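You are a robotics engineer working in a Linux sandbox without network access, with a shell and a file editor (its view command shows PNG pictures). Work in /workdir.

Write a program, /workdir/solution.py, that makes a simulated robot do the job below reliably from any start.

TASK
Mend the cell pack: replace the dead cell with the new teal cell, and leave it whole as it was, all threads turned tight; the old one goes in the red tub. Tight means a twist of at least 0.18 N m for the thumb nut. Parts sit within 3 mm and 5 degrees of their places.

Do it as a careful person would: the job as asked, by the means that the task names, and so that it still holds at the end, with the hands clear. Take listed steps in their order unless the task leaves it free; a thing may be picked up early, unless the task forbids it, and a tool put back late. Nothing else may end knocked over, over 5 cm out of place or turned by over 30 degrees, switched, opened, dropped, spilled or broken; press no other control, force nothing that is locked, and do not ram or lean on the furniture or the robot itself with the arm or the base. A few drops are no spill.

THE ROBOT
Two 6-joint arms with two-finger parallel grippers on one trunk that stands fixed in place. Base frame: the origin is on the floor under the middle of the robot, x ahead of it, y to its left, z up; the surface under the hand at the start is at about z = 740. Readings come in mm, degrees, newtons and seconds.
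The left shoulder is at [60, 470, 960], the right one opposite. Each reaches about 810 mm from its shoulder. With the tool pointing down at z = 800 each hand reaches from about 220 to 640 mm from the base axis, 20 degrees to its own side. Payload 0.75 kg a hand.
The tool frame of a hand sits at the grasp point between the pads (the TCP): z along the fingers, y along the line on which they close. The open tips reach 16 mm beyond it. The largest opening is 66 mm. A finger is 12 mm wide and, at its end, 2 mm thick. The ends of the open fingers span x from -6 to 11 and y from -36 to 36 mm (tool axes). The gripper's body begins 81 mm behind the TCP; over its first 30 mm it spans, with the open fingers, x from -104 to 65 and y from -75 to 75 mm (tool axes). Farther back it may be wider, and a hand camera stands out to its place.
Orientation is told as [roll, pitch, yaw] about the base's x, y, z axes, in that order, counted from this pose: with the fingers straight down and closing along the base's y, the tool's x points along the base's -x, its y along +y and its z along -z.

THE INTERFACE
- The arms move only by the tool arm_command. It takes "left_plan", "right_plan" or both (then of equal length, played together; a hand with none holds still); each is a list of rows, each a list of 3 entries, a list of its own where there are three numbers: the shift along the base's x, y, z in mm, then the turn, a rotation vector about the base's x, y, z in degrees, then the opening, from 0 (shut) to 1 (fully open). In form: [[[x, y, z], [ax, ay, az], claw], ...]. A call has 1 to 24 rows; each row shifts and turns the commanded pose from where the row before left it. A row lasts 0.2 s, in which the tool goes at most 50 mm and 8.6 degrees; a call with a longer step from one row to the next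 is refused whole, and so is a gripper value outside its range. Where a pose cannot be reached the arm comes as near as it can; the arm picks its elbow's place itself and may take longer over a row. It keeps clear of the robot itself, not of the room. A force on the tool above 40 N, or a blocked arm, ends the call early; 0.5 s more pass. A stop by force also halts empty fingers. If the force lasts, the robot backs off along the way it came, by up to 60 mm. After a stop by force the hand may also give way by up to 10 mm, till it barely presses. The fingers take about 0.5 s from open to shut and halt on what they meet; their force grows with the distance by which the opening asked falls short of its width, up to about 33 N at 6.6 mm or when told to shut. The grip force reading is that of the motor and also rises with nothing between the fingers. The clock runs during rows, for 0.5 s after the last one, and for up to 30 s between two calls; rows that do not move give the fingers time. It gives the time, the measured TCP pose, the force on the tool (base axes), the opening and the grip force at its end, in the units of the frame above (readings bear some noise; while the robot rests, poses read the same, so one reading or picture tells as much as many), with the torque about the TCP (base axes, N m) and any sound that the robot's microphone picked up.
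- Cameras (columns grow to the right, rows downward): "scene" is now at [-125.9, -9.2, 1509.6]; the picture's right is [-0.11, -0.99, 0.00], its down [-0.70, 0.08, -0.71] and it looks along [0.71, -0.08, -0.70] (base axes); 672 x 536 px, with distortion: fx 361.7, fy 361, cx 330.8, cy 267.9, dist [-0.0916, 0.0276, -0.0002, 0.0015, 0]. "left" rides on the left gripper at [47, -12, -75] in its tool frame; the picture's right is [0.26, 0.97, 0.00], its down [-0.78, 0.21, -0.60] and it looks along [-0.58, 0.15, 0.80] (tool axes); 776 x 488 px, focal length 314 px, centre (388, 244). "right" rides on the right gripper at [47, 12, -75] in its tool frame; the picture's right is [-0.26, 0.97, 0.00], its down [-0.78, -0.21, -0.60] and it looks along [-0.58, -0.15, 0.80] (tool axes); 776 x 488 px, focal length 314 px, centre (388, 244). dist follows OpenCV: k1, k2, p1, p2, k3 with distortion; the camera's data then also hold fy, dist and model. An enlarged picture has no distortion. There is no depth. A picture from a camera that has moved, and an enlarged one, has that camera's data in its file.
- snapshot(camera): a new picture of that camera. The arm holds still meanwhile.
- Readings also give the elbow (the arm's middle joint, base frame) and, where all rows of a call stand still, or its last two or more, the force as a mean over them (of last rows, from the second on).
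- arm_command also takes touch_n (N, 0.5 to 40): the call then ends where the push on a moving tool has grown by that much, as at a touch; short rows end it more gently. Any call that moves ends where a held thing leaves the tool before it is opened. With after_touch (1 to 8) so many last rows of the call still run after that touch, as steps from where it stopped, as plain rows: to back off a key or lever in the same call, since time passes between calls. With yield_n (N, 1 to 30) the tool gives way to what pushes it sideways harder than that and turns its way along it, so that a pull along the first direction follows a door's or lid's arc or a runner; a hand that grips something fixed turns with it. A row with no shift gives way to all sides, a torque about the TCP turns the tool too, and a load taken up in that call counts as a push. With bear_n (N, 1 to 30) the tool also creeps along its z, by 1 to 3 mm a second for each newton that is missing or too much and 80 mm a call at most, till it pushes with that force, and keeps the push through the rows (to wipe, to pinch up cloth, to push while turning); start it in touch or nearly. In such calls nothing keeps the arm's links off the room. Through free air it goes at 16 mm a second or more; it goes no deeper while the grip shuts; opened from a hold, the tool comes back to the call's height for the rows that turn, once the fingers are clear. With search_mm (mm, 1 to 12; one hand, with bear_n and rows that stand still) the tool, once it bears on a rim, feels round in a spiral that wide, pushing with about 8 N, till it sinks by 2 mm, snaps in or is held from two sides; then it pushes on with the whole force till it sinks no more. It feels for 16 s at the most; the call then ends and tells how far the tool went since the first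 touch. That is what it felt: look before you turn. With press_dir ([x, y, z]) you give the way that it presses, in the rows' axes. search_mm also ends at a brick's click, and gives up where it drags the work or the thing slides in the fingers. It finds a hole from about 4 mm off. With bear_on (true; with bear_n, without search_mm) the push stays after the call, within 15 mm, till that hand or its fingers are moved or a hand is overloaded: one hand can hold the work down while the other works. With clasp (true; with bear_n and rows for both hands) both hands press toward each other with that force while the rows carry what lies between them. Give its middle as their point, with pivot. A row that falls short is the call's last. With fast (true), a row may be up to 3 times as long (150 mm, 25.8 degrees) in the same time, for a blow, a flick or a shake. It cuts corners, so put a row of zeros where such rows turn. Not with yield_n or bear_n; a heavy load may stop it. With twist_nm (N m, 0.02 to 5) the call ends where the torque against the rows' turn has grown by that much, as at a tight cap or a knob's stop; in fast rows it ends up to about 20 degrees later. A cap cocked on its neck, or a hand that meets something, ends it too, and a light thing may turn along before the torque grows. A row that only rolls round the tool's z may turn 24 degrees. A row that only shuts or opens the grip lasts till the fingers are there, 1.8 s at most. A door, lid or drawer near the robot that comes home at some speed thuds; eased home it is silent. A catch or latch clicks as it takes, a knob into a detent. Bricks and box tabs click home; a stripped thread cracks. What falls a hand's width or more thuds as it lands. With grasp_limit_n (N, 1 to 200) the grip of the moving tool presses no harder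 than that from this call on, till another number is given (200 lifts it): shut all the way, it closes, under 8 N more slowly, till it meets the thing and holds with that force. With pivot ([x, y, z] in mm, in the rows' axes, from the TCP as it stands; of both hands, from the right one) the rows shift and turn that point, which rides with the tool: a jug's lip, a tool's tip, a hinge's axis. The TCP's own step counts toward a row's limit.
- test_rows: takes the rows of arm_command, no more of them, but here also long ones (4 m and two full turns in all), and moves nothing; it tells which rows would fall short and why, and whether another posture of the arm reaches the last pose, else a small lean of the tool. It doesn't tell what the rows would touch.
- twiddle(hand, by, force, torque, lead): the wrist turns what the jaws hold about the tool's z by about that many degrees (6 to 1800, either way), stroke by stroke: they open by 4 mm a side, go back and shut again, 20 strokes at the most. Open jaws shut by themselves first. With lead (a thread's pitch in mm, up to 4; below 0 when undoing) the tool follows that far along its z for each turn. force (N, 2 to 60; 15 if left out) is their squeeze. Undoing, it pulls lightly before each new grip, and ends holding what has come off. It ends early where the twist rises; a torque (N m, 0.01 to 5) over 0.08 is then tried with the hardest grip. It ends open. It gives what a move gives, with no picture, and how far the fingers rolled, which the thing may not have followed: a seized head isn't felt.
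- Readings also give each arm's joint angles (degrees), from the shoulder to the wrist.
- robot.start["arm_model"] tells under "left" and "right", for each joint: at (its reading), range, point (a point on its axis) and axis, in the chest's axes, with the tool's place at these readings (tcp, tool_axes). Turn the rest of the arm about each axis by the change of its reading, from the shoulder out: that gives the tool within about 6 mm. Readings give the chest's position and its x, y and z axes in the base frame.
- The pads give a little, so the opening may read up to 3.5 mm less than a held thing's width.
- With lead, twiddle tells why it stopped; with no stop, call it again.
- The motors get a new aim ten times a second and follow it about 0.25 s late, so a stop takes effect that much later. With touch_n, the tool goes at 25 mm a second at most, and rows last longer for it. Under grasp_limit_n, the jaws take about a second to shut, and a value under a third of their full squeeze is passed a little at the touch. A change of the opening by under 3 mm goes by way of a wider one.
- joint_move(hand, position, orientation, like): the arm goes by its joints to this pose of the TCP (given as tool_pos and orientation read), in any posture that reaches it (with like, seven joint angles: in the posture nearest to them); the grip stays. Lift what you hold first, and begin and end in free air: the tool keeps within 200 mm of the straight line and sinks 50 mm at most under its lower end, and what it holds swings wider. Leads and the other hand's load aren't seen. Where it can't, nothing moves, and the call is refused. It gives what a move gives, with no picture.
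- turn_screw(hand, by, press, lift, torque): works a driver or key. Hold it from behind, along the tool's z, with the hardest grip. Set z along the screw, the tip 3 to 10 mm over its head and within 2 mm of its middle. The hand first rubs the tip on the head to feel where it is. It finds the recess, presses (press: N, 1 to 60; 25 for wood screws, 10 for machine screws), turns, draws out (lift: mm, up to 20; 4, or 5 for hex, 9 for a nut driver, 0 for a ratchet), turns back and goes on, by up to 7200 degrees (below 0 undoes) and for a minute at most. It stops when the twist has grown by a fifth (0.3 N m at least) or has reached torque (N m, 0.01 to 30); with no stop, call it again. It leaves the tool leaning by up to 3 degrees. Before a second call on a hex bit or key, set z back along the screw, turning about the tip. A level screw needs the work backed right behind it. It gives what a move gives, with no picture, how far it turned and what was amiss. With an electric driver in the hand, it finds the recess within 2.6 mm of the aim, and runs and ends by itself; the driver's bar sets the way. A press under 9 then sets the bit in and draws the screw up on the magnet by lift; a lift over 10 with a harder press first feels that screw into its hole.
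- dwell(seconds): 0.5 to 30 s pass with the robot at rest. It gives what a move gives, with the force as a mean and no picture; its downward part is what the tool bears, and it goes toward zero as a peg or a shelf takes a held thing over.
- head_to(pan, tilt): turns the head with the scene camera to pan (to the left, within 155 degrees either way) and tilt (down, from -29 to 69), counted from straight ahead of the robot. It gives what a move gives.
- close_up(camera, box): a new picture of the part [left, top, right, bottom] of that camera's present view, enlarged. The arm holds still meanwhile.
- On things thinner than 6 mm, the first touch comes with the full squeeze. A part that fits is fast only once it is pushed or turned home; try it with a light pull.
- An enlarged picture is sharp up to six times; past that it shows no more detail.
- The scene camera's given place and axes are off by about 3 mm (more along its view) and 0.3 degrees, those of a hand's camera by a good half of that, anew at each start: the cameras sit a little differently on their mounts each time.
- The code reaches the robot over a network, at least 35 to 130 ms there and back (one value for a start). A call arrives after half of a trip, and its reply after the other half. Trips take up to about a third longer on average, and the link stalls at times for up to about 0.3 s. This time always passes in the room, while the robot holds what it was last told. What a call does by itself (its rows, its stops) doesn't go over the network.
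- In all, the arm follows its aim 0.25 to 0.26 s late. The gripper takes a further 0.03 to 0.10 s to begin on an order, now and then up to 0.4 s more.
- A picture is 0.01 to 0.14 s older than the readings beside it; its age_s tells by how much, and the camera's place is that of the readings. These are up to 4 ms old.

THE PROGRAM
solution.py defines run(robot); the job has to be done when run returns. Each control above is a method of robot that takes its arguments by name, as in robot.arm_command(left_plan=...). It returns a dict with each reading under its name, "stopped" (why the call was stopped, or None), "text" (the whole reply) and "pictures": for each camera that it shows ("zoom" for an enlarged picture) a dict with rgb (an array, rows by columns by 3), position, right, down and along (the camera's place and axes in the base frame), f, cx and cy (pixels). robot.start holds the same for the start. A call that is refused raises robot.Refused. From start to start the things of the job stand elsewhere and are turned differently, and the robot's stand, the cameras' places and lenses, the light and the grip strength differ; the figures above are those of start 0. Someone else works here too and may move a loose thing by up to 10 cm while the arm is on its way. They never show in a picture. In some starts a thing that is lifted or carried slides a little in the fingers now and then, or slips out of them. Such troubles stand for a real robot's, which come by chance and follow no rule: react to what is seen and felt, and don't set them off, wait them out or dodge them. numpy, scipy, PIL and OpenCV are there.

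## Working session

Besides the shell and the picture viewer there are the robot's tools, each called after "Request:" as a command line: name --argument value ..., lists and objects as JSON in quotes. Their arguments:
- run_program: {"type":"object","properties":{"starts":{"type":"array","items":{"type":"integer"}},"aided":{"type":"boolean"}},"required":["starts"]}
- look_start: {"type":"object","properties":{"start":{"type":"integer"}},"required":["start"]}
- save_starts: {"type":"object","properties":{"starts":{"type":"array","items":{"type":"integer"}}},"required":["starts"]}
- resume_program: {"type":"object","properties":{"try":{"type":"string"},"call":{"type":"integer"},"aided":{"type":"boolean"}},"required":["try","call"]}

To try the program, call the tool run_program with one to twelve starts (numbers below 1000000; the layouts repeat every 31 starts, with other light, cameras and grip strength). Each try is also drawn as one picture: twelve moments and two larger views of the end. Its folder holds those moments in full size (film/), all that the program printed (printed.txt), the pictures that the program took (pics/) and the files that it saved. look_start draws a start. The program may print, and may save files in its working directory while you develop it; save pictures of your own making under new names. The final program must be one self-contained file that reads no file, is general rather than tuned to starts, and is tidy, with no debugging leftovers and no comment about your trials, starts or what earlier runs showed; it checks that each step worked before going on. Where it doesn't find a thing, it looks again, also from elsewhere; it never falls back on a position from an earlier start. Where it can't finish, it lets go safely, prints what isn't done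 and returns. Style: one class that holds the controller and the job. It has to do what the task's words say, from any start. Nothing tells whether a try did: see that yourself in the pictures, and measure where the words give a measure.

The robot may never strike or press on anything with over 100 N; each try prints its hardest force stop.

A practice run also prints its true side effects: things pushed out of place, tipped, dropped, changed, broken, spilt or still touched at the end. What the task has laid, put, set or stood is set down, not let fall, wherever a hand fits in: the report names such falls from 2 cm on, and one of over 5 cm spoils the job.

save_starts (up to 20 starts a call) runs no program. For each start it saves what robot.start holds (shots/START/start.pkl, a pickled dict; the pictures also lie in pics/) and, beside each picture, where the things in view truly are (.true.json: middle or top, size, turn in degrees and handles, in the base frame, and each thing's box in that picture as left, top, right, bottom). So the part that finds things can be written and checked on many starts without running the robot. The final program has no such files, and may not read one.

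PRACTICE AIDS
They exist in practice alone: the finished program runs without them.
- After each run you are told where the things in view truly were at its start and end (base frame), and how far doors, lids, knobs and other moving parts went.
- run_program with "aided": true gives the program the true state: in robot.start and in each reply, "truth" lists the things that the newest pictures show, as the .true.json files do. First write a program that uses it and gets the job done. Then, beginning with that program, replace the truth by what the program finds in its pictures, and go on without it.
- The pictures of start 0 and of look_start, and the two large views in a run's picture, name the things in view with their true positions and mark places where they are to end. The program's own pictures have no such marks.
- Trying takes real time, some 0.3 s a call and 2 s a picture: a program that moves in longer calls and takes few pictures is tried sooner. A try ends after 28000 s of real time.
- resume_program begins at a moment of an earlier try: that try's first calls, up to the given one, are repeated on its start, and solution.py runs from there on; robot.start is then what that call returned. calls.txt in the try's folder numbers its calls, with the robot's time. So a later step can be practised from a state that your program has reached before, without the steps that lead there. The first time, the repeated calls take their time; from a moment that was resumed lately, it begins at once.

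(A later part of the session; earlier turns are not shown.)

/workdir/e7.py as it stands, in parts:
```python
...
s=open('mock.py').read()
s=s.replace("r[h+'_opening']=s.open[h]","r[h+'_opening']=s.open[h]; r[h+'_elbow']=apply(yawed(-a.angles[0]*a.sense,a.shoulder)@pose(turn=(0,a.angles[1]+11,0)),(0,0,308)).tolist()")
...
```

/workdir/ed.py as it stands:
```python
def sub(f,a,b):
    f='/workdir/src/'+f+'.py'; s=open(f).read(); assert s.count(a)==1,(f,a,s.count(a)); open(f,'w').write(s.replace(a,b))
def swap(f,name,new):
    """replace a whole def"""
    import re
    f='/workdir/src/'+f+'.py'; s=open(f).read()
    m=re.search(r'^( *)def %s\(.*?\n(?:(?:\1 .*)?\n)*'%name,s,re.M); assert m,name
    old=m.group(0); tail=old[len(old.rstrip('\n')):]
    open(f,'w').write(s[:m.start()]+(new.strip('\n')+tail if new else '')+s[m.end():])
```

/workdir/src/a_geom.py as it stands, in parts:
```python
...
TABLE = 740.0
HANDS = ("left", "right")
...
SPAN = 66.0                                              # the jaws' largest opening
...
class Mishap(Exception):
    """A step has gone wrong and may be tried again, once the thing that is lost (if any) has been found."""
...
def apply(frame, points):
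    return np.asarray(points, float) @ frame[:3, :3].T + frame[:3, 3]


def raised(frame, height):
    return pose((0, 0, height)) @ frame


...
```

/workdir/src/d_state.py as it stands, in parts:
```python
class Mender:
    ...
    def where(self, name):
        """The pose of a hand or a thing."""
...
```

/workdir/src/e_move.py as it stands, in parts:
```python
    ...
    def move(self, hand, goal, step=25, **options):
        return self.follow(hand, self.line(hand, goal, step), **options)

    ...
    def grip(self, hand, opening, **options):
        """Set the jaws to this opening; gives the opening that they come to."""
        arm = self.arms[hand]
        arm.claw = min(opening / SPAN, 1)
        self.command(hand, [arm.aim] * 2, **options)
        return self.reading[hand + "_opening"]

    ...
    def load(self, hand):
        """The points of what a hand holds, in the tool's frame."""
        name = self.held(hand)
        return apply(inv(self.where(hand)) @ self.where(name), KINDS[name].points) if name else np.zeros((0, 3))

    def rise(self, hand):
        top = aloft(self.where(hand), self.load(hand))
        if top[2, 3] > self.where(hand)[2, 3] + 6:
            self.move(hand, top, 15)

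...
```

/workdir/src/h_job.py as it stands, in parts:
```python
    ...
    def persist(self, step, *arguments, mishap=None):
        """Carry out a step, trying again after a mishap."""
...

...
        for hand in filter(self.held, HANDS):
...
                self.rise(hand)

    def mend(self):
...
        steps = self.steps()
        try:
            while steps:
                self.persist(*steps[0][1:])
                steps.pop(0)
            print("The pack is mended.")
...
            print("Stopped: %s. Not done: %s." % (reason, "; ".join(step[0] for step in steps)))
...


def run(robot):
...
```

```bash
cd /workdir && python3 - <<'E'
from ed import *
swap('h_job','mend','''
    def give_up(self):
        """Lay down what is held: on free table if that can be done, else gently on what is right below."""
        with contextlib.suppress(Exception):
            self.persist(self.clear_hands, mishap=Mishap("the job is broken off"))
        for hand in filter(self.held, HANDS):
            drop = apply(self.where(hand), self.load(hand))[:, 2].min() - TABLE
            with contextlib.suppress(Mishap):
                self.move(hand, raised(self.where(hand), -drop), 4, free=False, touch_n=8)
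            with contextlib.suppress(Mishap):
                self.grip(hand, SPAN)
                self.rise(hand)

    def mend(self):
        """Do the job; if a step fails for good, tell what is left undone."""
        steps = self.steps()
        try:
            while steps:
                self.persist(*steps[0][1:])
                steps.pop(0)
            print("The pack is mended.")
        except Exception as reason:
            print("Stopped: %s. Not done: %s." % (reason, "; ".join(step[0] for step in steps)))
            self.give_up()
''')
E
./build.sh; cat build.sh final.sh br; OMP_NUM_THREADS=1 timeout 500 python3 mock.py 22; tail -3 /tmp/mock22/log.txt
```

```text
#!/bin/bash
cd /workdir; cat src/[a-w]_*.py src/x_dev.py exp.py > solution.py; python3 -m py_compile solution.py
#!/bin/bash
cd /workdir; cat src/[a-w]_*.py > solution.py; python3 -m py_compile solution.py; wc -l solution.py
#!/bin/bash
# br RUN : brief digest of all starts
for d in /workdir/runs/$(printf %03d $1)_start*; do echo "== ${d##*/}"; awk '/^MARK/{m=$0} /^  !|trying again|Error|Mishap|^cpu/{if(m)print m; m=""; print}' $d/log.txt | grep -v "torque grew" | sed 's/  */ /g' | cut -c1-${W:-150} | awk '/^MARK/{m=$0;next} {if(m)print m; m=""; print}' | head -${N:-14}; done
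{'new cell': ('pack', np.float64(0.0)), 'board': ('pack', np.float64(0.0)), 'cover': ('pack', np.float64(0.0)), 'first nut': ('pack', np.float64(0.0)), 'second nut': ('pack', np.float64(0.0)), 'dead cell': (None, np.float64(340.7))} [37.75 16.39  9.  ] {'first nut': 0, 'second nut': 0, 'new cell': 6.5, 'board': 6.5, 'cover': 6.5}
MARK 17 clear the hands 413 t 527.1999999999829
MARK end 415 t 532.5999999999841
cpu 140.785787857
```

Request:
run_program --starts '[100,101,102,103,104,105,106,107,115,120,93,96]' --aided true

```text
start 100: the program ran to its end; ended at 1136 s after 580 calls; force stops 0; side effects: none; picture: runs/031_start100/film.png
truly, at the start (base frame, mm): cell pack base middle [401.0, 105.0, 794.0], turned -102.0 degrees; teal cell middle [414.0, 169.0, 785.0], turned -102.0 degrees; teal cell middle [409.0, 143.0, 785.0], turned -102.0 degrees; teal cell middle [404.0, 118.0, 785.0], turned -102.0 degrees; teal cell middle [484.0, -93.0, 772.0], turned -130.0 degrees; teal cell middle [393.0, 67.0, 785.0], turned -102.0 degrees; teal cell middle [388.0, 42.0, 785.0], turned -102.0 degrees; cell spacer middle [401.0, 105.0, 805.0], turned -102.0 degrees; charge board middle [401.0, 105.0, 823.0], turned -102.0 degrees; pack cover middle [401.0, 105.0, 832.0], turned -102.0 degrees; thumb nut middle [420.0, 199.0, 844.0], turned -102.0 degrees; thumb nut middle [382.0, 11.0, 844.0], turned -102.0 degrees; dead cell middle [398.0, 93.0, 785.0], turned -102.0 degrees; red tub top [382.0, -228.0, 744.0], turned -90.0 degrees; reject tub middle [382.0, -228.0, 757.0], turned -90.0 degrees; cell holder middle [537.0, -228.0, 750.0], turned -90.0 degrees
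truly, at the end (base frame, mm): cell pack base middle [398.0, 108.0, 794.0], turned -102.0 degrees; teal cell middle [411.0, 171.0, 785.0], turned -102.0 degrees; teal cell middle [406.0, 146.0, 785.0], turned -102.0 degrees; teal cell middle [401.0, 120.0, 785.0], turned -102.0 degrees; teal cell middle [396.0, 95.0, 785.0], turned -118.0 degrees; teal cell middle [390.0, 70.0, 785.0], turned -102.0 degrees; teal cell middle [385.0, 44.0, 785.0], turned -102.0 degrees; cell spacer middle [398.0, 108.0, 805.0], turned -102.0 degrees; charge board middle [398.0, 108.0, 823.0], turned -102.0 degrees; pack cover middle [399.0, 108.0, 832.0], turned -102.0 degrees; thumb nut middle [417.0, 202.0, 844.0], turned 57.0 degrees; thumb nut middle [379.0, 14.0, 844.0], turned 133.0 degrees; dead cell middle [385.0, -231.0, 753.0], turned -165.0 degrees; red tub top [382.0, -228.0, 744.0], turned -90.0 degrees; spacer ring middle [337.0, 532.0, 760.0], turned -90.0 degrees; spacer ring middle [395.0, 532.0, 760.0], turned -90.0 degrees

start 101: the program ran to its end; ended at 917 s after 450 calls; force stops 0; side effects: none; picture: runs/031_start101/film.png
truly, at the start (base frame, mm): cell pack base middle [497.0, 156.0, 794.0], turned -76.0 degrees; teal cell middle [481.0, 219.0, 785.0], turned -76.0 degrees; teal cell middle [487.0, 193.0, 785.0], turned -76.0 degrees; teal cell middle [494.0, 168.0, 785.0], turned -76.0 degrees; teal cell middle [593.0, -54.0, 772.0], turned -11.0 degrees; teal cell middle [506.0, 118.0, 785.0], turned -76.0 degrees; teal cell middle [513.0, 93.0, 785.0], turned -76.0 degrees; cell spacer middle [497.0, 156.0, 805.0], turned -76.0 degrees; charge board middle [496.0, 155.0, 823.0], turned -76.0 degrees; pack cover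 middle [497.0, 156.0, 832.0], turned -76.0 degrees; thumb nut middle [473.0, 249.0, 844.0], turned -76.0 degrees; thumb nut middle [520.0, 62.0, 844.0], turned -76.0 degrees; dead cell middle [500.0, 143.0, 785.0], turned -76.0 degrees; red tub top [382.0, -78.0, 744.0], turned -90.0 degrees; reject tub middle [382.0, -78.0, 757.0], turned -90.0 degrees; cell holder middle [537.0, -78.0, 750.0], turned -90.0 degrees
truly, at the end (base frame, mm): cell pack base middle [496.0, 162.0, 794.0], turned -75.0 degrees; teal cell middle [480.0, 225.0, 785.0], turned -76.0 degrees; teal cell middle [486.0, 199.0, 785.0], turned -76.0 degrees; teal cell middle [493.0, 174.0, 785.0], turned -76.0 degrees; teal cell middle [499.0, 149.0, 785.0], turned 8.0 degrees; teal cell middle [506.0, 124.0, 785.0], turned -76.0 degrees; teal cell middle [512.0, 99.0, 785.0], turned -76.0 degrees; cell spacer middle [496.0, 162.0, 805.0], turned -75.0 degrees; charge board middle [495.0, 161.0, 823.0], turned -75.0 degrees; pack cover middle [496.0, 162.0, 832.0], turned -75.0 degrees; thumb nut middle [472.0, 255.0, 844.0], turned 177.0 degrees; thumb nut middle [520.0, 69.0, 844.0], turned -111.0 degrees; dead cell middle [372.0, -99.0, 753.0], turned -11.0 degrees; red tub top [382.0, -78.0, 744.0], turned -90.0 degrees; turbine casing middle [362.0, 575.0, 762.0], turned -180.0 degrees; spacer ring middle [337.0, 682.0, 760.0], turned -90.0 degrees

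start 102: the program ran to its end; ended at 938 s after 455 calls; force stops 0; side effects: none; picture: runs/031_start102/film.png
truly, at the start (base frame, mm): cell pack base middle [496.0, 202.0, 794.0], turned -43.0 degrees; teal cell middle [448.0, 246.0, 785.0], turned -43.0 degrees; teal cell middle [468.0, 229.0, 785.0], turned -43.0 degrees; teal cell middle [487.0, 211.0, 785.0], turned -43.0 degrees; teal cell middle [529.0, 8.0, 772.0], turned -175.0 degrees; teal cell middle [525.0, 176.0, 785.0], turned -43.0 degrees; teal cell middle [544.0, 158.0, 785.0], turned -43.0 degrees; cell spacer middle [496.0, 202.0, 805.0], turned -43.0 degrees; charge board middle [496.0, 202.0, 823.0], turned -43.0 degrees; pack cover middle [496.0, 202.0, 832.0], turned -43.0 degrees; thumb nut middle [426.0, 267.0, 844.0], turned -43.0 degrees; thumb nut middle [567.0, 137.0, 844.0], turned -43.0 degrees; dead cell middle [506.0, 194.0, 785.0], turned -43.0 degrees; red tub top [382.0, -128.0, 744.0], turned -90.0 degrees; reject tub middle [382.0, -128.0, 757.0], turned -90.0 degrees; cell holder middle [537.0, -128.0, 750.0], turned -90.0 degrees
truly, at the end (base frame, mm): cell pack base middle [490.0, 206.0, 794.0], turned -43.0 degrees; teal cell middle [443.0, 250.0, 785.0], turned -43.0 degrees; teal cell middle [462.0, 233.0, 785.0], turned -43.0 degrees; teal cell middle [481.0, 215.0, 785.0], turned -43.0 degrees; teal cell middle [500.0, 197.0, 785.0], turned -53.0 degrees; teal cell middle [519.0, 180.0, 785.0], turned -43.0 degrees; teal cell middle [538.0, 162.0, 785.0], turned -43.0 degrees; cell spacer middle [491.0, 206.0, 805.0], turned -43.0 degrees; charge board middle [489.0, 205.0, 823.0], turned -42.0 degrees; pack cover middle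 [491.0, 206.0, 832.0], turned -42.0 degrees; thumb nut middle [420.0, 271.0, 844.0], turned -140.0 degrees; thumb nut middle [561.0, 141.0, 844.0], turned -61.0 degrees; dead cell middle [382.0, -149.0, 753.0], turned -3.0 degrees; red tub top [382.0, -128.0, 744.0], turned -90.0 degrees; turbine casing middle [362.0, 525.0, 762.0], turned -180.0 degrees; spacer ring middle [337.0, 632.0, 760.0], turned -90.0 degrees

start 103: the program ran to its end; ended at 944 s after 445 calls; force stops 0; side effects: none; picture: runs/031_start103/film.png
truly, at the start (base frame, mm): cell pack base middle [549.0, 216.0, 794.0], turned -122.0 degrees; teal cell middle [584.0, 271.0, 785.0], turned -122.0 degrees; teal cell middle [570.0, 249.0, 785.0], turned -122.0 degrees; teal cell middle [556.0, 227.0, 785.0], turned -122.0 degrees; teal cell middle [558.0, 29.0, 772.0], turned -151.0 degrees; teal cell middle [529.0, 183.0, 785.0], turned -122.0 degrees; teal cell middle [515.0, 161.0, 785.0], turned -122.0 degrees; cell spacer middle [549.0, 216.0, 805.0], turned -122.0 degrees; charge board middle [549.0, 216.0, 823.0], turned -122.0 degrees; pack cover middle [549.0, 216.0, 832.0], turned -122.0 degrees; thumb nut middle [600.0, 297.0, 844.0], turned -122.0 degrees; thumb nut middle [499.0, 135.0, 844.0], turned -122.0 degrees; dead cell middle [543.0, 205.0, 785.0], turned -122.0 degrees; red tub top [432.0, -128.0, 744.0], turned -90.0 degrees; reject tub middle [432.0, -128.0, 757.0], turned -90.0 degrees; cell holder middle [587.0, -128.0, 750.0], turned -90.0 degrees
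truly, at the end (base frame, mm): cell pack base middle [543.0, 218.0, 794.0], turned -122.0 degrees; teal cell middle [578.0, 273.0, 785.0], turned -122.0 degrees; teal cell middle [564.0, 251.0, 785.0], turned -122.0 degrees; teal cell middle [550.0, 229.0, 785.0], turned -122.0 degrees; teal cell middle [536.0, 207.0, 785.0], turned -154.0 degrees; teal cell middle [522.0, 185.0, 785.0], turned -122.0 degrees; teal cell middle [508.0, 164.0, 785.0], turned -122.0 degrees; cell spacer middle [543.0, 218.0, 805.0], turned -122.0 degrees; charge board middle [543.0, 218.0, 823.0], turned -122.0 degrees; pack cover middle [544.0, 218.0, 832.0], turned -122.0 degrees; thumb nut middle [594.0, 299.0, 844.0], turned 39.0 degrees; thumb nut middle [492.0, 137.0, 844.0], turned 131.0 degrees; dead cell middle [446.0, -149.0, 753.0], turned -170.0 degrees; red tub top [432.0, -128.0, 744.0], turned -90.0 degrees; spacer ring middle [387.0, 632.0, 760.0], turned -90.0 degrees; turbine casing middle [412.0, 525.0, 762.0], turned 180.0 degrees

start 104: the program ran to its end; ended at 980 s after 503 calls; force stops 0; side effects: none; picture: runs/031_start104/film.png
truly, at the start (base frame, mm): cell pack base middle [434.0, 95.0, 794.0], turned -131.0 degrees; teal cell middle [477.0, 144.0, 785.0], turned -131.0 degrees; teal cell middle [460.0, 125.0, 785.0], turned -131.0 degrees; teal cell middle [443.0, 105.0, 785.0], turned -131.0 degrees; teal cell middle [530.0, -115.0, 772.0], turned 168.0 degrees; teal cell middle [408.0, 66.0, 785.0], turned -131.0 degrees; teal cell middle [391.0, 47.0, 785.0], turned -131.0 degrees; cell spacer middle [434.0, 95.0, 805.0], turned -131.0 degrees; charge board middle [434.0, 96.0, 823.0], turned -131.0 degrees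; pack cover middle [434.0, 95.0, 832.0], turned -131.0 degrees; thumb nut middle [498.0, 167.0, 844.0], turned -131.0 degrees; thumb nut middle [370.0, 23.0, 844.0], turned -131.0 degrees; dead cell middle [425.0, 86.0, 785.0], turned -131.0 degrees; red tub top [399.0, -161.0, 744.0], turned -110.0 degrees; reject tub middle [399.0, -161.0, 757.0], turned -110.0 degrees; turbine casing middle [362.0, 425.0, 762.0], turned 180.0 degrees
truly, at the end (base frame, mm): cell pack base middle [438.0, 96.0, 794.0], turned -133.0 degrees; teal cell middle [481.0, 144.0, 785.0], turned -133.0 degrees; teal cell middle [464.0, 124.0, 785.0], turned -133.0 degrees; teal cell middle [446.0, 105.0, 785.0], turned -133.0 degrees; teal cell middle [429.0, 86.0, 785.0], turned 123.0 degrees; teal cell middle [411.0, 67.0, 785.0], turned -133.0 degrees; teal cell middle [394.0, 48.0, 785.0], turned -133.0 degrees; cell spacer middle [438.0, 96.0, 805.0], turned -132.0 degrees; charge board middle [438.0, 96.0, 823.0], turned -133.0 degrees; pack cover middle [438.0, 96.0, 832.0], turned -133.0 degrees; thumb nut middle [503.0, 167.0, 844.0], turned 75.0 degrees; thumb nut middle [372.0, 25.0, 844.0], turned 143.0 degrees; dead cell middle [409.0, -176.0, 753.0], turned -162.0 degrees; red tub top [399.0, -161.0, 744.0], turned -110.0 degrees; spacer ring middle [337.0, 532.0, 760.0], turned -90.0 degrees; spacer ring middle [395.0, 532.0, 760.0], turned -90.0 degrees

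start 105: the program ran to its end; ended at 873 s after 414 calls; force stops 0; side effects: none; picture: runs/031_start105/film.png
truly, at the start (base frame, mm): cell pack base middle [465.0, 239.0, 794.0], turned -99.0 degrees; teal cell middle [475.0, 303.0, 785.0], turned -99.0 degrees; teal cell middle [471.0, 278.0, 785.0], turned -99.0 degrees; teal cell middle [467.0, 252.0, 785.0], turned -99.0 degrees; teal cell middle [575.0, 134.0, 772.0], turned 104.0 degrees; teal cell middle [458.0, 201.0, 785.0], turned -99.0 degrees; teal cell middle [454.0, 175.0, 785.0], turned -99.0 degrees; cell spacer middle [465.0, 239.0, 805.0], turned -99.0 degrees; charge board middle [464.0, 239.0, 823.0], turned -99.0 degrees; pack cover middle [465.0, 239.0, 832.0], turned -99.0 degrees; thumb nut middle [480.0, 334.0, 844.0], turned -99.0 degrees; thumb nut middle [449.0, 144.0, 844.0], turned -99.0 degrees; dead cell middle [463.0, 226.0, 785.0], turned -99.0 degrees; red tub top [432.0, -78.0, 744.0], turned -90.0 degrees; reject tub middle [432.0, -78.0, 757.0], turned -90.0 degrees; cell holder middle [587.0, -78.0, 750.0], turned -90.0 degrees
truly, at the end (base frame, mm): cell pack base middle [465.0, 240.0, 794.0], turned -101.0 degrees; teal cell middle [477.0, 304.0, 785.0], turned -101.0 degrees; teal cell middle [472.0, 279.0, 785.0], turned -101.0 degrees; teal cell middle [467.0, 253.0, 785.0], turned -101.0 degrees; teal cell middle [463.0, 228.0, 785.0], turned 52.0 degrees; teal cell middle [458.0, 202.0, 785.0], turned -101.0 degrees; teal cell middle [453.0, 177.0, 785.0], turned -101.0 degrees; cell spacer middle [465.0, 241.0, 805.0], turned -101.0 degrees; charge board middle [465.0, 241.0, 823.0], turned -101.0 degrees; pack cover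 middle [465.0, 241.0, 832.0], turned -101.0 degrees; thumb nut middle [483.0, 335.0, 844.0], turned 179.0 degrees; thumb nut middle [447.0, 146.0, 844.0], turned -178.0 degrees; dead cell middle [434.0, -90.0, 753.0], turned 174.0 degrees; red tub top [432.0, -78.0, 744.0], turned -90.0 degrees; turbine casing middle [412.0, 575.0, 762.0], turned 180.0 degrees; spacer ring middle [387.0, 682.0, 760.0], turned -90.0 degrees

start 106: the program ran to its end; ended at 963 s after 464 calls; force stops 0; side effects: none; picture: runs/031_start106/film.png
truly, at the start (base frame, mm): cell pack base middle [526.0, 211.0, 794.0], turned -68.0 degrees; teal cell middle [501.0, 271.0, 785.0], turned -68.0 degrees; teal cell middle [511.0, 247.0, 785.0], turned -68.0 degrees; teal cell middle [521.0, 223.0, 785.0], turned -68.0 degrees; teal cell middle [580.0, 25.0, 772.0], turned 15.0 degrees; teal cell middle [540.0, 175.0, 785.0], turned -68.0 degrees; teal cell middle [550.0, 151.0, 785.0], turned -68.0 degrees; cell spacer middle [526.0, 211.0, 805.0], turned -68.0 degrees; charge board middle [525.0, 211.0, 823.0], turned -68.0 degrees; pack cover middle [526.0, 211.0, 832.0], turned -68.0 degrees; thumb nut middle [489.0, 300.0, 844.0], turned -68.0 degrees; thumb nut middle [562.0, 122.0, 844.0], turned -68.0 degrees; dead cell middle [531.0, 199.0, 785.0], turned -68.0 degrees; red tub top [447.0, -20.0, 744.0], turned 59.0 degrees; reject tub middle [447.0, -20.0, 757.0], turned 59.0 degrees; turbine casing middle [412.0, 525.0, 762.0], turned -180.0 degrees
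truly, at the end (base frame, mm): cell pack base middle [523.0, 214.0, 794.0], turned -67.0 degrees; teal cell middle [498.0, 274.0, 785.0], turned -67.0 degrees; teal cell middle [508.0, 250.0, 785.0], turned -67.0 degrees; teal cell middle [518.0, 226.0, 785.0], turned -67.0 degrees; teal cell middle [528.0, 203.0, 785.0], turned 66.0 degrees; teal cell middle [539.0, 179.0, 785.0], turned -67.0 degrees; teal cell middle [549.0, 155.0, 785.0], turned -67.0 degrees; cell spacer middle [524.0, 215.0, 805.0], turned -67.0 degrees; charge board middle [523.0, 214.0, 823.0], turned -67.0 degrees; pack cover middle [523.0, 214.0, 832.0], turned -67.0 degrees; thumb nut middle [486.0, 303.0, 844.0], turned -112.0 degrees; thumb nut middle [561.0, 126.0, 844.0], turned -49.0 degrees; dead cell middle [453.0, -27.0, 753.0], turned 77.0 degrees; red tub top [447.0, -20.0, 744.0], turned 59.0 degrees; spacer ring middle [387.0, 632.0, 760.0], turned -90.0 degrees; turbine casing middle [412.0, 525.0, 762.0], turned -180.0 degrees

start 107: the program ran to its end; ended at 1046 s after 519 calls; force stops 0; side effects: none; picture: runs/031_start107/film.png
truly, at the start (base frame, mm): cell pack base middle [442.0, 135.0, 794.0], turned -95.0 degrees; teal cell middle [448.0, 200.0, 785.0], turned -95.0 degrees; teal cell middle [445.0, 174.0, 785.0], turned -95.0 degrees; teal cell middle [443.0, 148.0, 785.0], turned -95.0 degrees; teal cell middle [527.0, -71.0, 772.0], turned -83.0 degrees; teal cell middle [438.0, 96.0, 785.0], turned -95.0 degrees; teal cell middle [436.0, 70.0, 785.0], turned -95.0 degrees; cell spacer middle [442.0, 135.0, 805.0], turned -95.0 degrees; charge board middle [441.0, 135.0, 823.0], turned -95.0 degrees; pack cover middle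 [442.0, 135.0, 832.0], turned -95.0 degrees; thumb nut middle [451.0, 231.0, 844.0], turned -95.0 degrees; thumb nut middle [433.0, 40.0, 844.0], turned -95.0 degrees; dead cell middle [441.0, 122.0, 785.0], turned -95.0 degrees; red tub top [382.0, -178.0, 744.0], turned -90.0 degrees; reject tub middle [382.0, -178.0, 757.0], turned -90.0 degrees; cell holder middle [537.0, -178.0, 750.0], turned -90.0 degrees
truly, at the end (base frame, mm): cell pack base middle [438.0, 140.0, 794.0], turned -95.0 degrees; teal cell middle [444.0, 204.0, 785.0], turned -95.0 degrees; teal cell middle [442.0, 179.0, 785.0], turned -95.0 degrees; teal cell middle [439.0, 153.0, 785.0], turned -95.0 degrees; teal cell middle [437.0, 127.0, 785.0], turned -108.0 degrees; teal cell middle [435.0, 101.0, 785.0], turned -95.0 degrees; teal cell middle [433.0, 75.0, 785.0], turned -95.0 degrees; cell spacer middle [438.0, 140.0, 805.0], turned -95.0 degrees; charge board middle [438.0, 140.0, 823.0], turned -95.0 degrees; pack cover middle [439.0, 140.0, 832.0], turned -95.0 degrees; thumb nut middle [447.0, 236.0, 844.0], turned -174.0 degrees; thumb nut middle [430.0, 44.0, 844.0], turned 179.0 degrees; dead cell middle [396.0, -192.0, 753.0], turned -163.0 degrees; red tub top [382.0, -178.0, 744.0], turned -90.0 degrees; spacer ring middle [337.0, 582.0, 760.0], turned -90.0 degrees; turbine casing middle [361.0, 475.0, 762.0], turned -180.0 degrees

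start 115: the program ran to its end; ended at 942 s after 444 calls; force stops 0; side effects: none; picture: runs/031_start115/film.png
truly, at the start (base frame, mm): cell pack base middle [535.0, 234.0, 794.0], turned -128.0 degrees; teal cell middle [575.0, 285.0, 785.0], turned -128.0 degrees; teal cell middle [559.0, 265.0, 785.0], turned -128.0 degrees; teal cell middle [543.0, 244.0, 785.0], turned -128.0 degrees; teal cell middle [630.0, -13.0, 781.0], turned 113.0 degrees; teal cell middle [511.0, 203.0, 785.0], turned -128.0 degrees; teal cell middle [495.0, 182.0, 785.0], turned -128.0 degrees; cell spacer middle [535.0, 234.0, 805.0], turned -128.0 degrees; charge board middle [534.0, 234.0, 823.0], turned -128.0 degrees; pack cover middle [535.0, 234.0, 832.0], turned -128.0 degrees; thumb nut middle [594.0, 310.0, 844.0], turned -128.0 degrees; thumb nut middle [476.0, 158.0, 844.0], turned -128.0 degrees; dead cell middle [527.0, 223.0, 785.0], turned -128.0 degrees; red tub top [482.0, -78.0, 744.0], turned -90.0 degrees; turbine casing middle [462.0, 575.0, 762.0], turned 180.0 degrees; reject tub middle [482.0, -78.0, 757.0], turned -90.0 degrees
truly, at the end (base frame, mm): cell pack base middle [537.0, 236.0, 794.0], turned -128.0 degrees; teal cell middle [577.0, 287.0, 785.0], turned -127.0 degrees; teal cell middle [561.0, 266.0, 785.0], turned -128.0 degrees; teal cell middle [545.0, 246.0, 785.0], turned -128.0 degrees; teal cell middle [530.0, 225.0, 785.0], turned -103.0 degrees; teal cell middle [513.0, 205.0, 785.0], turned -128.0 degrees; teal cell middle [497.0, 185.0, 785.0], turned -128.0 degrees; cell spacer middle [538.0, 236.0, 805.0], turned -128.0 degrees; charge board middle [538.0, 235.0, 823.0], turned -128.0 degrees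; pack cover middle [538.0, 236.0, 832.0], turned -128.0 degrees; thumb nut middle [597.0, 311.0, 844.0], turned 118.0 degrees; thumb nut middle [478.0, 160.0, 844.0], turned 109.0 degrees; dead cell middle [495.0, -99.0, 753.0], turned -164.0 degrees; red tub top [482.0, -78.0, 744.0], turned -90.0 degrees; turbine casing middle [462.0, 575.0, 762.0], turned 180.0 degrees; spacer ring middle [437.0, 682.0, 760.0], turned -90.0 degrees

start 120: the program ran to its end; ended at 968 s after 476 calls; force stops 0; side effects: none; picture: runs/031_start120/film.png
truly, at the start (base frame, mm): cell pack base middle [526.0, 135.0, 794.0], turned -70.0 degrees; teal cell middle [504.0, 197.0, 785.0], turned -70.0 degrees; teal cell middle [513.0, 172.0, 785.0], turned -70.0 degrees; teal cell middle [522.0, 148.0, 785.0], turned -70.0 degrees; teal cell middle [543.0, -62.0, 772.0], turned -11.0 degrees; teal cell middle [539.0, 99.0, 785.0], turned -70.0 degrees; teal cell middle [548.0, 74.0, 785.0], turned -70.0 degrees; cell spacer middle [526.0, 135.0, 805.0], turned -70.0 degrees; charge board middle [526.0, 135.0, 823.0], turned -70.0 degrees; pack cover middle [526.0, 135.0, 832.0], turned -70.0 degrees; thumb nut middle [494.0, 226.0, 844.0], turned -70.0 degrees; thumb nut middle [559.0, 45.0, 844.0], turned -70.0 degrees; dead cell middle [530.0, 123.0, 785.0], turned -70.0 degrees; red tub top [394.0, -130.0, 744.0], turned 96.0 degrees; reject tub middle [394.0, -130.0, 757.0], turned 96.0 degrees; turbine casing middle [362.0, 425.0, 762.0], turned 180.0 degrees
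truly, at the end (base frame, mm): cell pack base middle [523.0, 139.0, 794.0], turned -69.0 degrees; teal cell middle [500.0, 199.0, 785.0], turned -70.0 degrees; teal cell middle [509.0, 175.0, 785.0], turned -70.0 degrees; teal cell middle [518.0, 151.0, 785.0], turned -70.0 degrees; teal cell middle [528.0, 127.0, 785.0], turned 32.0 degrees; teal cell middle [537.0, 102.0, 785.0], turned -70.0 degrees; teal cell middle [546.0, 78.0, 785.0], turned -69.0 degrees; cell spacer middle [524.0, 139.0, 805.0], turned -70.0 degrees; charge board middle [522.0, 139.0, 823.0], turned -70.0 degrees; pack cover middle [523.0, 138.0, 832.0], turned -69.0 degrees; thumb nut middle [489.0, 228.0, 844.0], turned -156.0 degrees; thumb nut middle [556.0, 49.0, 844.0], turned -83.0 degrees; dead cell middle [393.0, -152.0, 753.0], turned 179.0 degrees; red tub top [394.0, -130.0, 744.0], turned 96.0 degrees; spacer ring middle [337.0, 532.0, 760.0], turned -90.0 degrees; spacer ring middle [395.0, 532.0, 760.0], turned -90.0 degrees

start 93: the program ran to its end; ended at 955 s after 482 calls; force stops 0; side effects: none; picture: runs/031_start93/film.png
truly, at the start (base frame, mm): cell pack base middle [522.0, 136.0, 794.0], turned -93.0 degrees; teal cell middle [526.0, 201.0, 785.0], turned -93.0 degrees; teal cell middle [524.0, 175.0, 785.0], turned -93.0 degrees; teal cell middle [523.0, 149.0, 785.0], turned -93.0 degrees; teal cell middle [671.0, -154.0, 772.0], turned 57.0 degrees; teal cell middle [520.0, 97.0, 785.0], turned -93.0 degrees; teal cell middle [518.0, 71.0, 785.0], turned -93.0 degrees; cell spacer middle [522.0, 136.0, 805.0], turned -93.0 degrees; charge board middle [521.0, 136.0, 823.0], turned -93.0 degrees; pack cover middle [522.0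, 136.0, 832.0], turned -93.0 degrees; thumb nut middle [528.0, 231.0, 844.0], turned -93.0 degrees; thumb nut middle [516.0, 40.0, 844.0], turned -93.0 degrees; dead cell middle [521.0, 123.0, 785.0], turned -93.0 degrees; red tub top [531.0, -73.0, 744.0], turned -9.0 degrees; reject tub middle [531.0, -73.0, 757.0], turned -9.0 degrees; cell holder middle [587.0, -228.0, 750.0], turned -90.0 degrees
truly, at the end (base frame, mm): cell pack base middle [518.0, 140.0, 794.0], turned -93.0 degrees; teal cell middle [522.0, 204.0, 785.0], turned -94.0 degrees; teal cell middle [521.0, 178.0, 785.0], turned -93.0 degrees; teal cell middle [519.0, 153.0, 785.0], turned -94.0 degrees; teal cell middle [518.0, 127.0, 785.0], turned 50.0 degrees; teal cell middle [516.0, 101.0, 785.0], turned -94.0 degrees; teal cell middle [515.0, 75.0, 785.0], turned -94.0 degrees; cell spacer middle [519.0, 140.0, 805.0], turned -93.0 degrees; charge board middle [519.0, 140.0, 823.0], turned -93.0 degrees; pack cover middle [519.0, 140.0, 832.0], turned -93.0 degrees; thumb nut middle [524.0, 236.0, 844.0], turned 106.0 degrees; thumb nut middle [513.0, 44.0, 844.0], turned -149.0 degrees; dead cell middle [539.0, -87.0, 753.0], turned 50.0 degrees; red tub top [531.0, -73.0, 744.0], turned -9.0 degrees; spacer ring middle [387.0, 532.0, 760.0], turned -90.0 degrees; spacer ring middle [445.0, 532.0, 760.0], turned -90.0 degrees

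start 96: the program ran to its end; ended at 878 s after 435 calls; force stops 0; side effects: none; picture: runs/031_start96/film.png
truly, at the start (base frame, mm): cell pack base middle [499.0, 179.0, 794.0], turned -79.0 degrees; teal cell middle [486.0, 242.0, 785.0], turned -79.0 degrees; teal cell middle [491.0, 217.0, 785.0], turned -79.0 degrees; teal cell middle [496.0, 191.0, 785.0], turned -79.0 degrees; teal cell middle [596.0, 44.0, 772.0], turned -41.0 degrees; teal cell middle [506.0, 140.0, 785.0], turned -79.0 degrees; teal cell middle [511.0, 115.0, 785.0], turned -79.0 degrees; cell spacer middle [499.0, 179.0, 805.0], turned -79.0 degrees; charge board middle [498.0, 179.0, 823.0], turned -79.0 degrees; pack cover middle [499.0, 179.0, 832.0], turned -79.0 degrees; thumb nut middle [481.0, 273.0, 844.0], turned -79.0 degrees; thumb nut middle [516.0, 84.0, 844.0], turned -79.0 degrees; dead cell middle [501.0, 166.0, 785.0], turned -79.0 degrees; red tub top [382.0, -128.0, 744.0], turned -90.0 degrees; reject tub middle [382.0, -128.0, 757.0], turned -90.0 degrees; cell holder middle [537.0, -128.0, 750.0], turned -90.0 degrees
truly, at the end (base frame, mm): cell pack base middle [494.0, 181.0, 794.0], turned -80.0 degrees; teal cell middle [482.0, 245.0, 785.0], turned -80.0 degrees; teal cell middle [487.0, 219.0, 785.0], turned -80.0 degrees; teal cell middle [492.0, 194.0, 785.0], turned -80.0 degrees; teal cell middle [496.0, 168.0, 785.0], turned 161.0 degrees; teal cell middle [501.0, 143.0, 785.0], turned -80.0 degrees; teal cell middle [506.0, 117.0, 785.0], turned -80.0 degrees; cell spacer middle [494.0, 180.0, 805.0], turned -80.0 degrees; charge board middle [493.0, 180.0, 823.0], turned -80.0 degrees; pack cover middle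 [494.0, 181.0, 832.0], turned -80.0 degrees; thumb nut middle [477.0, 275.0, 844.0], turned -73.0 degrees; thumb nut middle [511.0, 87.0, 844.0], turned 39.0 degrees; dead cell middle [382.0, -149.0, 753.0], turned -2.0 degrees; red tub top [382.0, -128.0, 744.0], turned -90.0 degrees; turbine casing middle [362.0, 525.0, 762.0], turned -180.0 degrees; spacer ring middle [337.0, 632.0, 760.0], turned -90.0 degrees
```

```bash
cd /workdir; ./br 31; cat > chk <<'E'
#!/usr/bin/env python3
"""chk RUN : check end states from the truth printed in each run folder"""
import sys,glob,os
print(os.listdir(glob.glob('/workdir/runs/%03d_start*'%int(sys.argv[1]))[0]))
E
chmod +x chk; ./chk 31
```

```text
== 031_start100
MARK 12 fit the first nut 321 t 626.4
the first nut is not where it was; trying again
MARK 14 fit the second nut 427 t 828.8
the second nut is still hard to get at; trying again
MARK end 580 t 1135.6
cpu 158.706597718
== 031_start101
MARK end 450 t 917.0
cpu 101.033419562
== 031_start102
MARK end 455 t 938.0
cpu 112.523875921
== 031_start103
MARK end 445 t 943.8
cpu 126.178977271
== 031_start104
MARK 14 fit the second nut 362 t 733.6
the second nut is still hard to get at; trying again
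MARK end 503 t 979.8
cpu 124.905679022
== 031_start105
MARK end 414 t 873.4
cpu 101.417081883
== 031_start106
MARK 11 fit the cover 280 t 565.0
the cover is not where it was; trying again
MARK end 464 t 962.7
cpu 102.324273034
== 031_start107
MARK 10 fit the board 261 t 547.2
 ! 272 arm_command stopped in row 11 (left hand): the held thing left the tool; the commanded pose is now the measured one []
the board has slipped from the fingers; trying again
MARK end 519 t 1046.0
cpu 129.610841395
== 031_start115
MARK end 444 t 942.1
cpu 114.952584228
== 031_start120
MARK 10 fit the board 255 t 528.4
the board is not where it was; trying again
MARK end 476 t 967.5
cpu 118.26309702
== 031_start93
MARK end 482 t 954.7
cpu 115.224209276
== 031_start96
MARK end 435 t 877.8
cpu 106.791003416
['state_15.pkl', 'state_204.pkl', 'log.txt', 'film', 'state_37.pkl', 'state_481.pkl', 'state_399.pkl', 'calls.txt', 'solution.py', 'state_184.pkl', 'views', 'state_291.pkl', 'state_467.pkl', 'state_166.pkl', 'state_427.pkl', 'state_73.pkl', 'state_253.pkl', 'state_482.pkl', 'state_0.pkl', 'printed.txt', 'state_355.pkl', 'state_120.pkl', 'moves.pkl', 'state_323.pkl', 'pics', 'state_230.pkl', 'fits', 'film.png', 'state_23.pkl']
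```

```bash
cd /workdir && ./lg 31_104 | sed -n '/MARK 5/,/MARK 6/p' | grep -v "roll\|settle" | tail -8 | cut -c1-160;  ./lg 31_104 | sed -n '/MARK 14/,/MARK 15/p' | grep -v settle | cut -c1-140 | awk '/best_spot/{n++; l=$0; next} {if(n)print n, "x", l; n=0; print}' | head -70
```

```text
 descend 112 left [497. 166. 858.] yaw -197 lean 0 [36. 42. 64. -3. 73. -164.] 0.1s
 fit 136 scene pack 611 0.94 [-0.3 -0.1 0.4 0.1 0. -0.1]
 fit 138 scene pack 612 0.93 [-0.2 0.1 0.2 0. 0. -0.]
 fit 141 left second nut 40 1.00 [0.9 0. 0.2 -0.1 0.6 0.]
 best_spot 141 left second nut 3.2 [395. 175. 740.] yaw -75 lean 0 0.9s
 fit 144 left second nut 35 0.91 [0. 0. -0. 0.1 0.2 -0.]
 fit 150 left second nut 60 1.00 [0.4 0.2 0.2 0. -0. -0.]
MARK 6 take off the cover 150 t 340.6
MARK 14 fit the second nut 362 t 733.6
 fit 365 left second nut 35 1.00 [-0.2 0.6 0. 0. 0. 0.]
4 x  best_spot 365 left second nut 0.6 [425. 235. 740.] yaw -105 lean 0 0.2s
 fit 368 left second nut 39 1.00 [-0.3 -0.1 0. -0. 0. -0.]
 fit 370 left second nut 50 0.90 [0.1 -0.3 0.1 0. -0. -0.]
 descend 371 left [393. 179. 759.] yaw -45 lean 15 [41. 31. 111. 0. 23. -8.] 0.0s
 fit 373 left second nut 39 0.95 [0.1 -0.7 0.5 0.5 -0.4 -0.]
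 seize 373 23.6 32.7 0.9s
 fit 375 left second nut 35 0.95 [-0.2 -0.2 0.2 -0.2 0.1 0.]
1 x  best_spot 375 left second nut 0.7 [410. 205. 740.] yaw -60 lean 0 0.3s
 fit 378 left second nut 27 0.97 [-0. -0.1 0.1 -0.3 0. 0.]
 fit 384 left second nut 57 0.97 [0.2 0.4 0.1 0. -0. -0.]
 fit 387 left second nut 31 1.00 [0.5 0.5 0. 0. -0. 0.]
2 x  best_spot 387 left second nut 0.9 [410. 205. 740.] yaw -30 lean 0 0.3s
 fit 390 left second nut 37 0.97 [-0.1 -0.1 0. -0. 0. 0.]
 fit 392 left second nut 59 0.98 [0.1 -0.3 0.1 0. -0. -0.]
 descend 395 left [411. 204. 760.] yaw -30 lean 15 [39. 31. 111. -7. 23. 10.] 0.0s
 fit 397 left second nut 38 0.93 [0.3 0.1 1. 0.2 -0.3 -0.]
 seize 397 23.7 33.0 0.6s
 fit 399 left second nut 41 0.98 [0. -0. 0. -0.1 0. 0.]
1 x  best_spot 399 left second nut 0.7 [410. 205. 740.] yaw -45 lean 0 0.3s
 fit 402 left second nut 35 1.00 [-0. -0.1 0.1 -0.2 -0.1 0.]
 fit 408 left second nut 55 0.95 [0.6 0.4 0.1 0. -0. -0.]
 fit 411 left second nut 31 0.94 [0.3 0.1 0. 0. -0. 0.]
2 x  best_spot 411 left second nut 0.7 [410. 205. 740.] yaw -45 lean 0 0.3s
 fit 414 left second nut 28 0.85 [0.1 0.2 0. 0. -0. -0.]
 fit 416 left second nut 61 0.98 [-0.2 -0.3 0.1 0. -0. -0.]
 descend 418 left [410. 203. 760.] yaw -15 lean 15 [41. 31. 110. -16. 25. 35.] 0.0s
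 fit 420 left second nut 41 0.98 [0.1 -0.5 0.7 0.3 -0.4 -0.]
 seize 420 23.7 33.0 0.8s
 fit 422 left second nut 40 1.00 [-0.1 -0.2 0.1 -0.3 0.2 0.]
1 x  best_spot 422 left second nut 0.7 [410. 205. 740.] yaw -60 lean 0 0.3s
 fit 425 left second nut 29 0.97 [-0.1 -0.1 0.2 -0.1 -0. 0.]
 fit 431 left second nut 59 0.98 [-0.1 0.4 0.1 0. -0. 0.]
 fit 434 left second nut 25 0.88 [0.3 0.3 0. 0. -0. 0.]
2 x  best_spot 434 left second nut 0.9 [410. 205. 740.] yaw -30 lean 0 0.3s
 fit 437 left second nut 39 1.00 [0. 0.1 0. 0. -0. -0.]
 fit 439 left second nut 53 0.93 [-0.3 -0.3 0.1 0. -0. -0.]
 descend 442 left [411. 205. 759.] yaw -30 lean 15 [39. 31. 111. -9. 23. 12.] 0.0s
 fit 444 left second nut 42 0.98 [-0.7 1.2 1.1 -0.1 -0.7 -0.]
 seize 444 23.8 32.5 0.6s
 fit 446 left second nut 44 1.00 [-0.1 0.1 0.1 0.2 0.3 -0.]
the second nut is still hard to get at; trying again
 fit 448 left pack 337 0.94 [-0.2 0.5 -0.1 0. -0. 0.3]
 fit 451 left second nut 39 0.95 [-0.1 -0. 0.1 0.2 0.3 -0.]
 fit 451 left pack 378 0.88 [-0.1 0.2 -0.1 0.1 -0. 0.]
 dip 454 [-0.41 0.56 6.2 1.24 0.91] 0.0s
 fit 458 left pack 349 0.91 [0.1 -0.1 -0.1 0. -0. -0.]
 fit 458 left second nut 49 0.89 [-0.1 -0.4 -0.1 0.1 -0. 0.]
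MARK 15 tighten the second nut 458 t 864.1
```

```bash
cd /workdir && ./lg 31_107 | sed -n '/MARK 10/,/MARK 11/p' | cut -c1-160 | head -60; sed -n '262,280p' runs/031_start107/calls.txt | cut -c1-200
```

```text
MARK 10 fit the board 261 t 547.2
 fit 265 left board 88 0.73 [0.2 -0.1 -0. -0. 0. 0.1]
 fit 267 left board 130 0.81 [-0.1 0.2 -0. -0. -0. -0.1]
 settle 268 1 [0.9 -0.3 -1.5] [0.1 0.1 -1.5 -0. 0.1 0.1]
 descend 269 left [485. 354. 756.] yaw -1 lean 0 [15. 37. 97. 0. 47. 15.] 0.0s
 fit 271 left board 120 0.75 [0.7 -0.7 -0.2 -0.1 -0. 0.]
 seize 271 27.4 33.0 2.8s
 ! 272 arm_command stopped in row 11 (left hand): the held thing left the tool; the commanded pose is now the measured one []
the board has slipped from the fingers; trying again
 fit 280 scene board 117 0.73 [-0.3 0.1 0.4 0.3 -0.1 -0.2]
 fit 280 scene board 59 0.51 [0.2 -0.2 0.2 -0.1 0.2 -0.2]
 fit 282 left board 21 0.53 [4.8 -0.1 0.4 0.1 0. -0.]
 fit 282 left board 22 0.46 [-0.5 0.1 -0.5 -0. 0. -0.1]
 fit 290 scene board 126 0.74 [-0.4 0.1 0.4 0.3 -0.1 0.]
 fit 290 scene board 65 0.53 [0.3 -0.1 0.4 -0.2 0.1 0.]
 fit 292 left board 25 0.56 [4.8 -0.5 0.1 0.1 0. 0.2]
 fit 292 left board 22 0.46 [-0.6 0.3 -0.6 -0. 0. 0.2]
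 fit 292 left board 25 0.56 [4.8 -0.5 0.1 0.1 0. 0.2]
 find 292 board (None, '[490. 352. 740.] yaw 3 lean 0') 5.8s
 fit 295 left board 79 0.82 [-2.3 1.8 -3.7 0.2 -0. -0.2]
 fit 297 left board 123 0.77 [-1.7 -0.4 2.7 0.2 -0.1 -0.1]
 fit 298 left board 127 0.79 [-0. -0.1 0.5 -0. 0. 0.]
 settle 299 10 [0.1 -0.8 -2.] [-1.8 0.3 -2. 0.5 0.4 -0.1]
 descend 309 left [488. 353. 756.] yaw 3 lean 0 [15. 37. 97. 0. 47. 19.] 0.1s
 fit 311 left board 125 0.77 [-0.5 1.6 0.3 0.5 0.1 -0.1]
 seize 311 27.3 32.9 3.8s
 fit 313 left board 187 0.94 [0.3 0.1 -0.2 0.1 -0.4 0.]
 fit 316 left pack 102 0.82 [0.2 0. -0. -0. -0. 0.1]
 fit 319 left board 200 0.97 [-0. -0. -0. 0. -0. 0.]
 fit 319 left pack 54 1.00 [-0.1 0.1 -0. 0. 0. -0.]
 settle 319 2 [1. -1.6 -0.3] [-0.1 0.2 0.6 0. -0.2 0.2]
 dip 322 [-0.26 -0.55 22.7 -0.78 0.24] 0.0s
 fit 327 left pack 271 0.80 [-0.3 0.3 -0.1 -0.1 0. 0.1]
 fit 327 left board 143 0.93 [0. 0.7 0. -0. 0.1 -0.2]
MARK 11 fit the cover 327 t 649.9
262 551.3 s arm_command
263 552.7 s arm_command
264 557.9 s arm_command
265 558.0 s snapshot
266 560.6 s arm_command
267 560.7 s snapshot
268 563.3 s arm_command
269 564.6 s arm_command
270 565.8 s arm_command
271 565.8 s snapshot
272 569.8 s arm_command
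273 571.8 s arm_command
274 572.7 s arm_command
275 573.7 s arm_command
276 577.3 s arm_command
277 578.4 s head_to
278 578.4 s snapshot
279 578.5 s close_up
280 578.6 s close_up
```

```bash
cd /workdir && cat fv; ./fv 31 2 1 107:280 107:292 107:295 107:297
```

```text
#!/usr/bin/env python3
# fv RUN cols scale START:CALL[name]...
import sys,glob,re; sys.path.insert(0,'/workdir')
from mont import *
fs=[];L=[]
for a in sys.argv[4:]:
    s,c,n=re.match(r'(\d+):(\d+)(.*)',a).groups(); d='/workdir/runs/%03d_start%s'%(int(sys.argv[1]),s)
    if n=='raw':
        p=pickle.load(open(d+'/views/%04d.pkl'%int(c),'rb'))[1]; fs.append(cv2.imdecode(p['rgb'],1)); L.append(a); continue
    g=sorted(glob.glob(d+'/fits/%04d_*%s*'%(int(c),n)))
    if g: fs.append(g[0]); L.append(a)
    else: print('none',a)
montage(fs,'/tmp/a.png',int(sys.argv[2]),float(sys.argv[3]),L)
```

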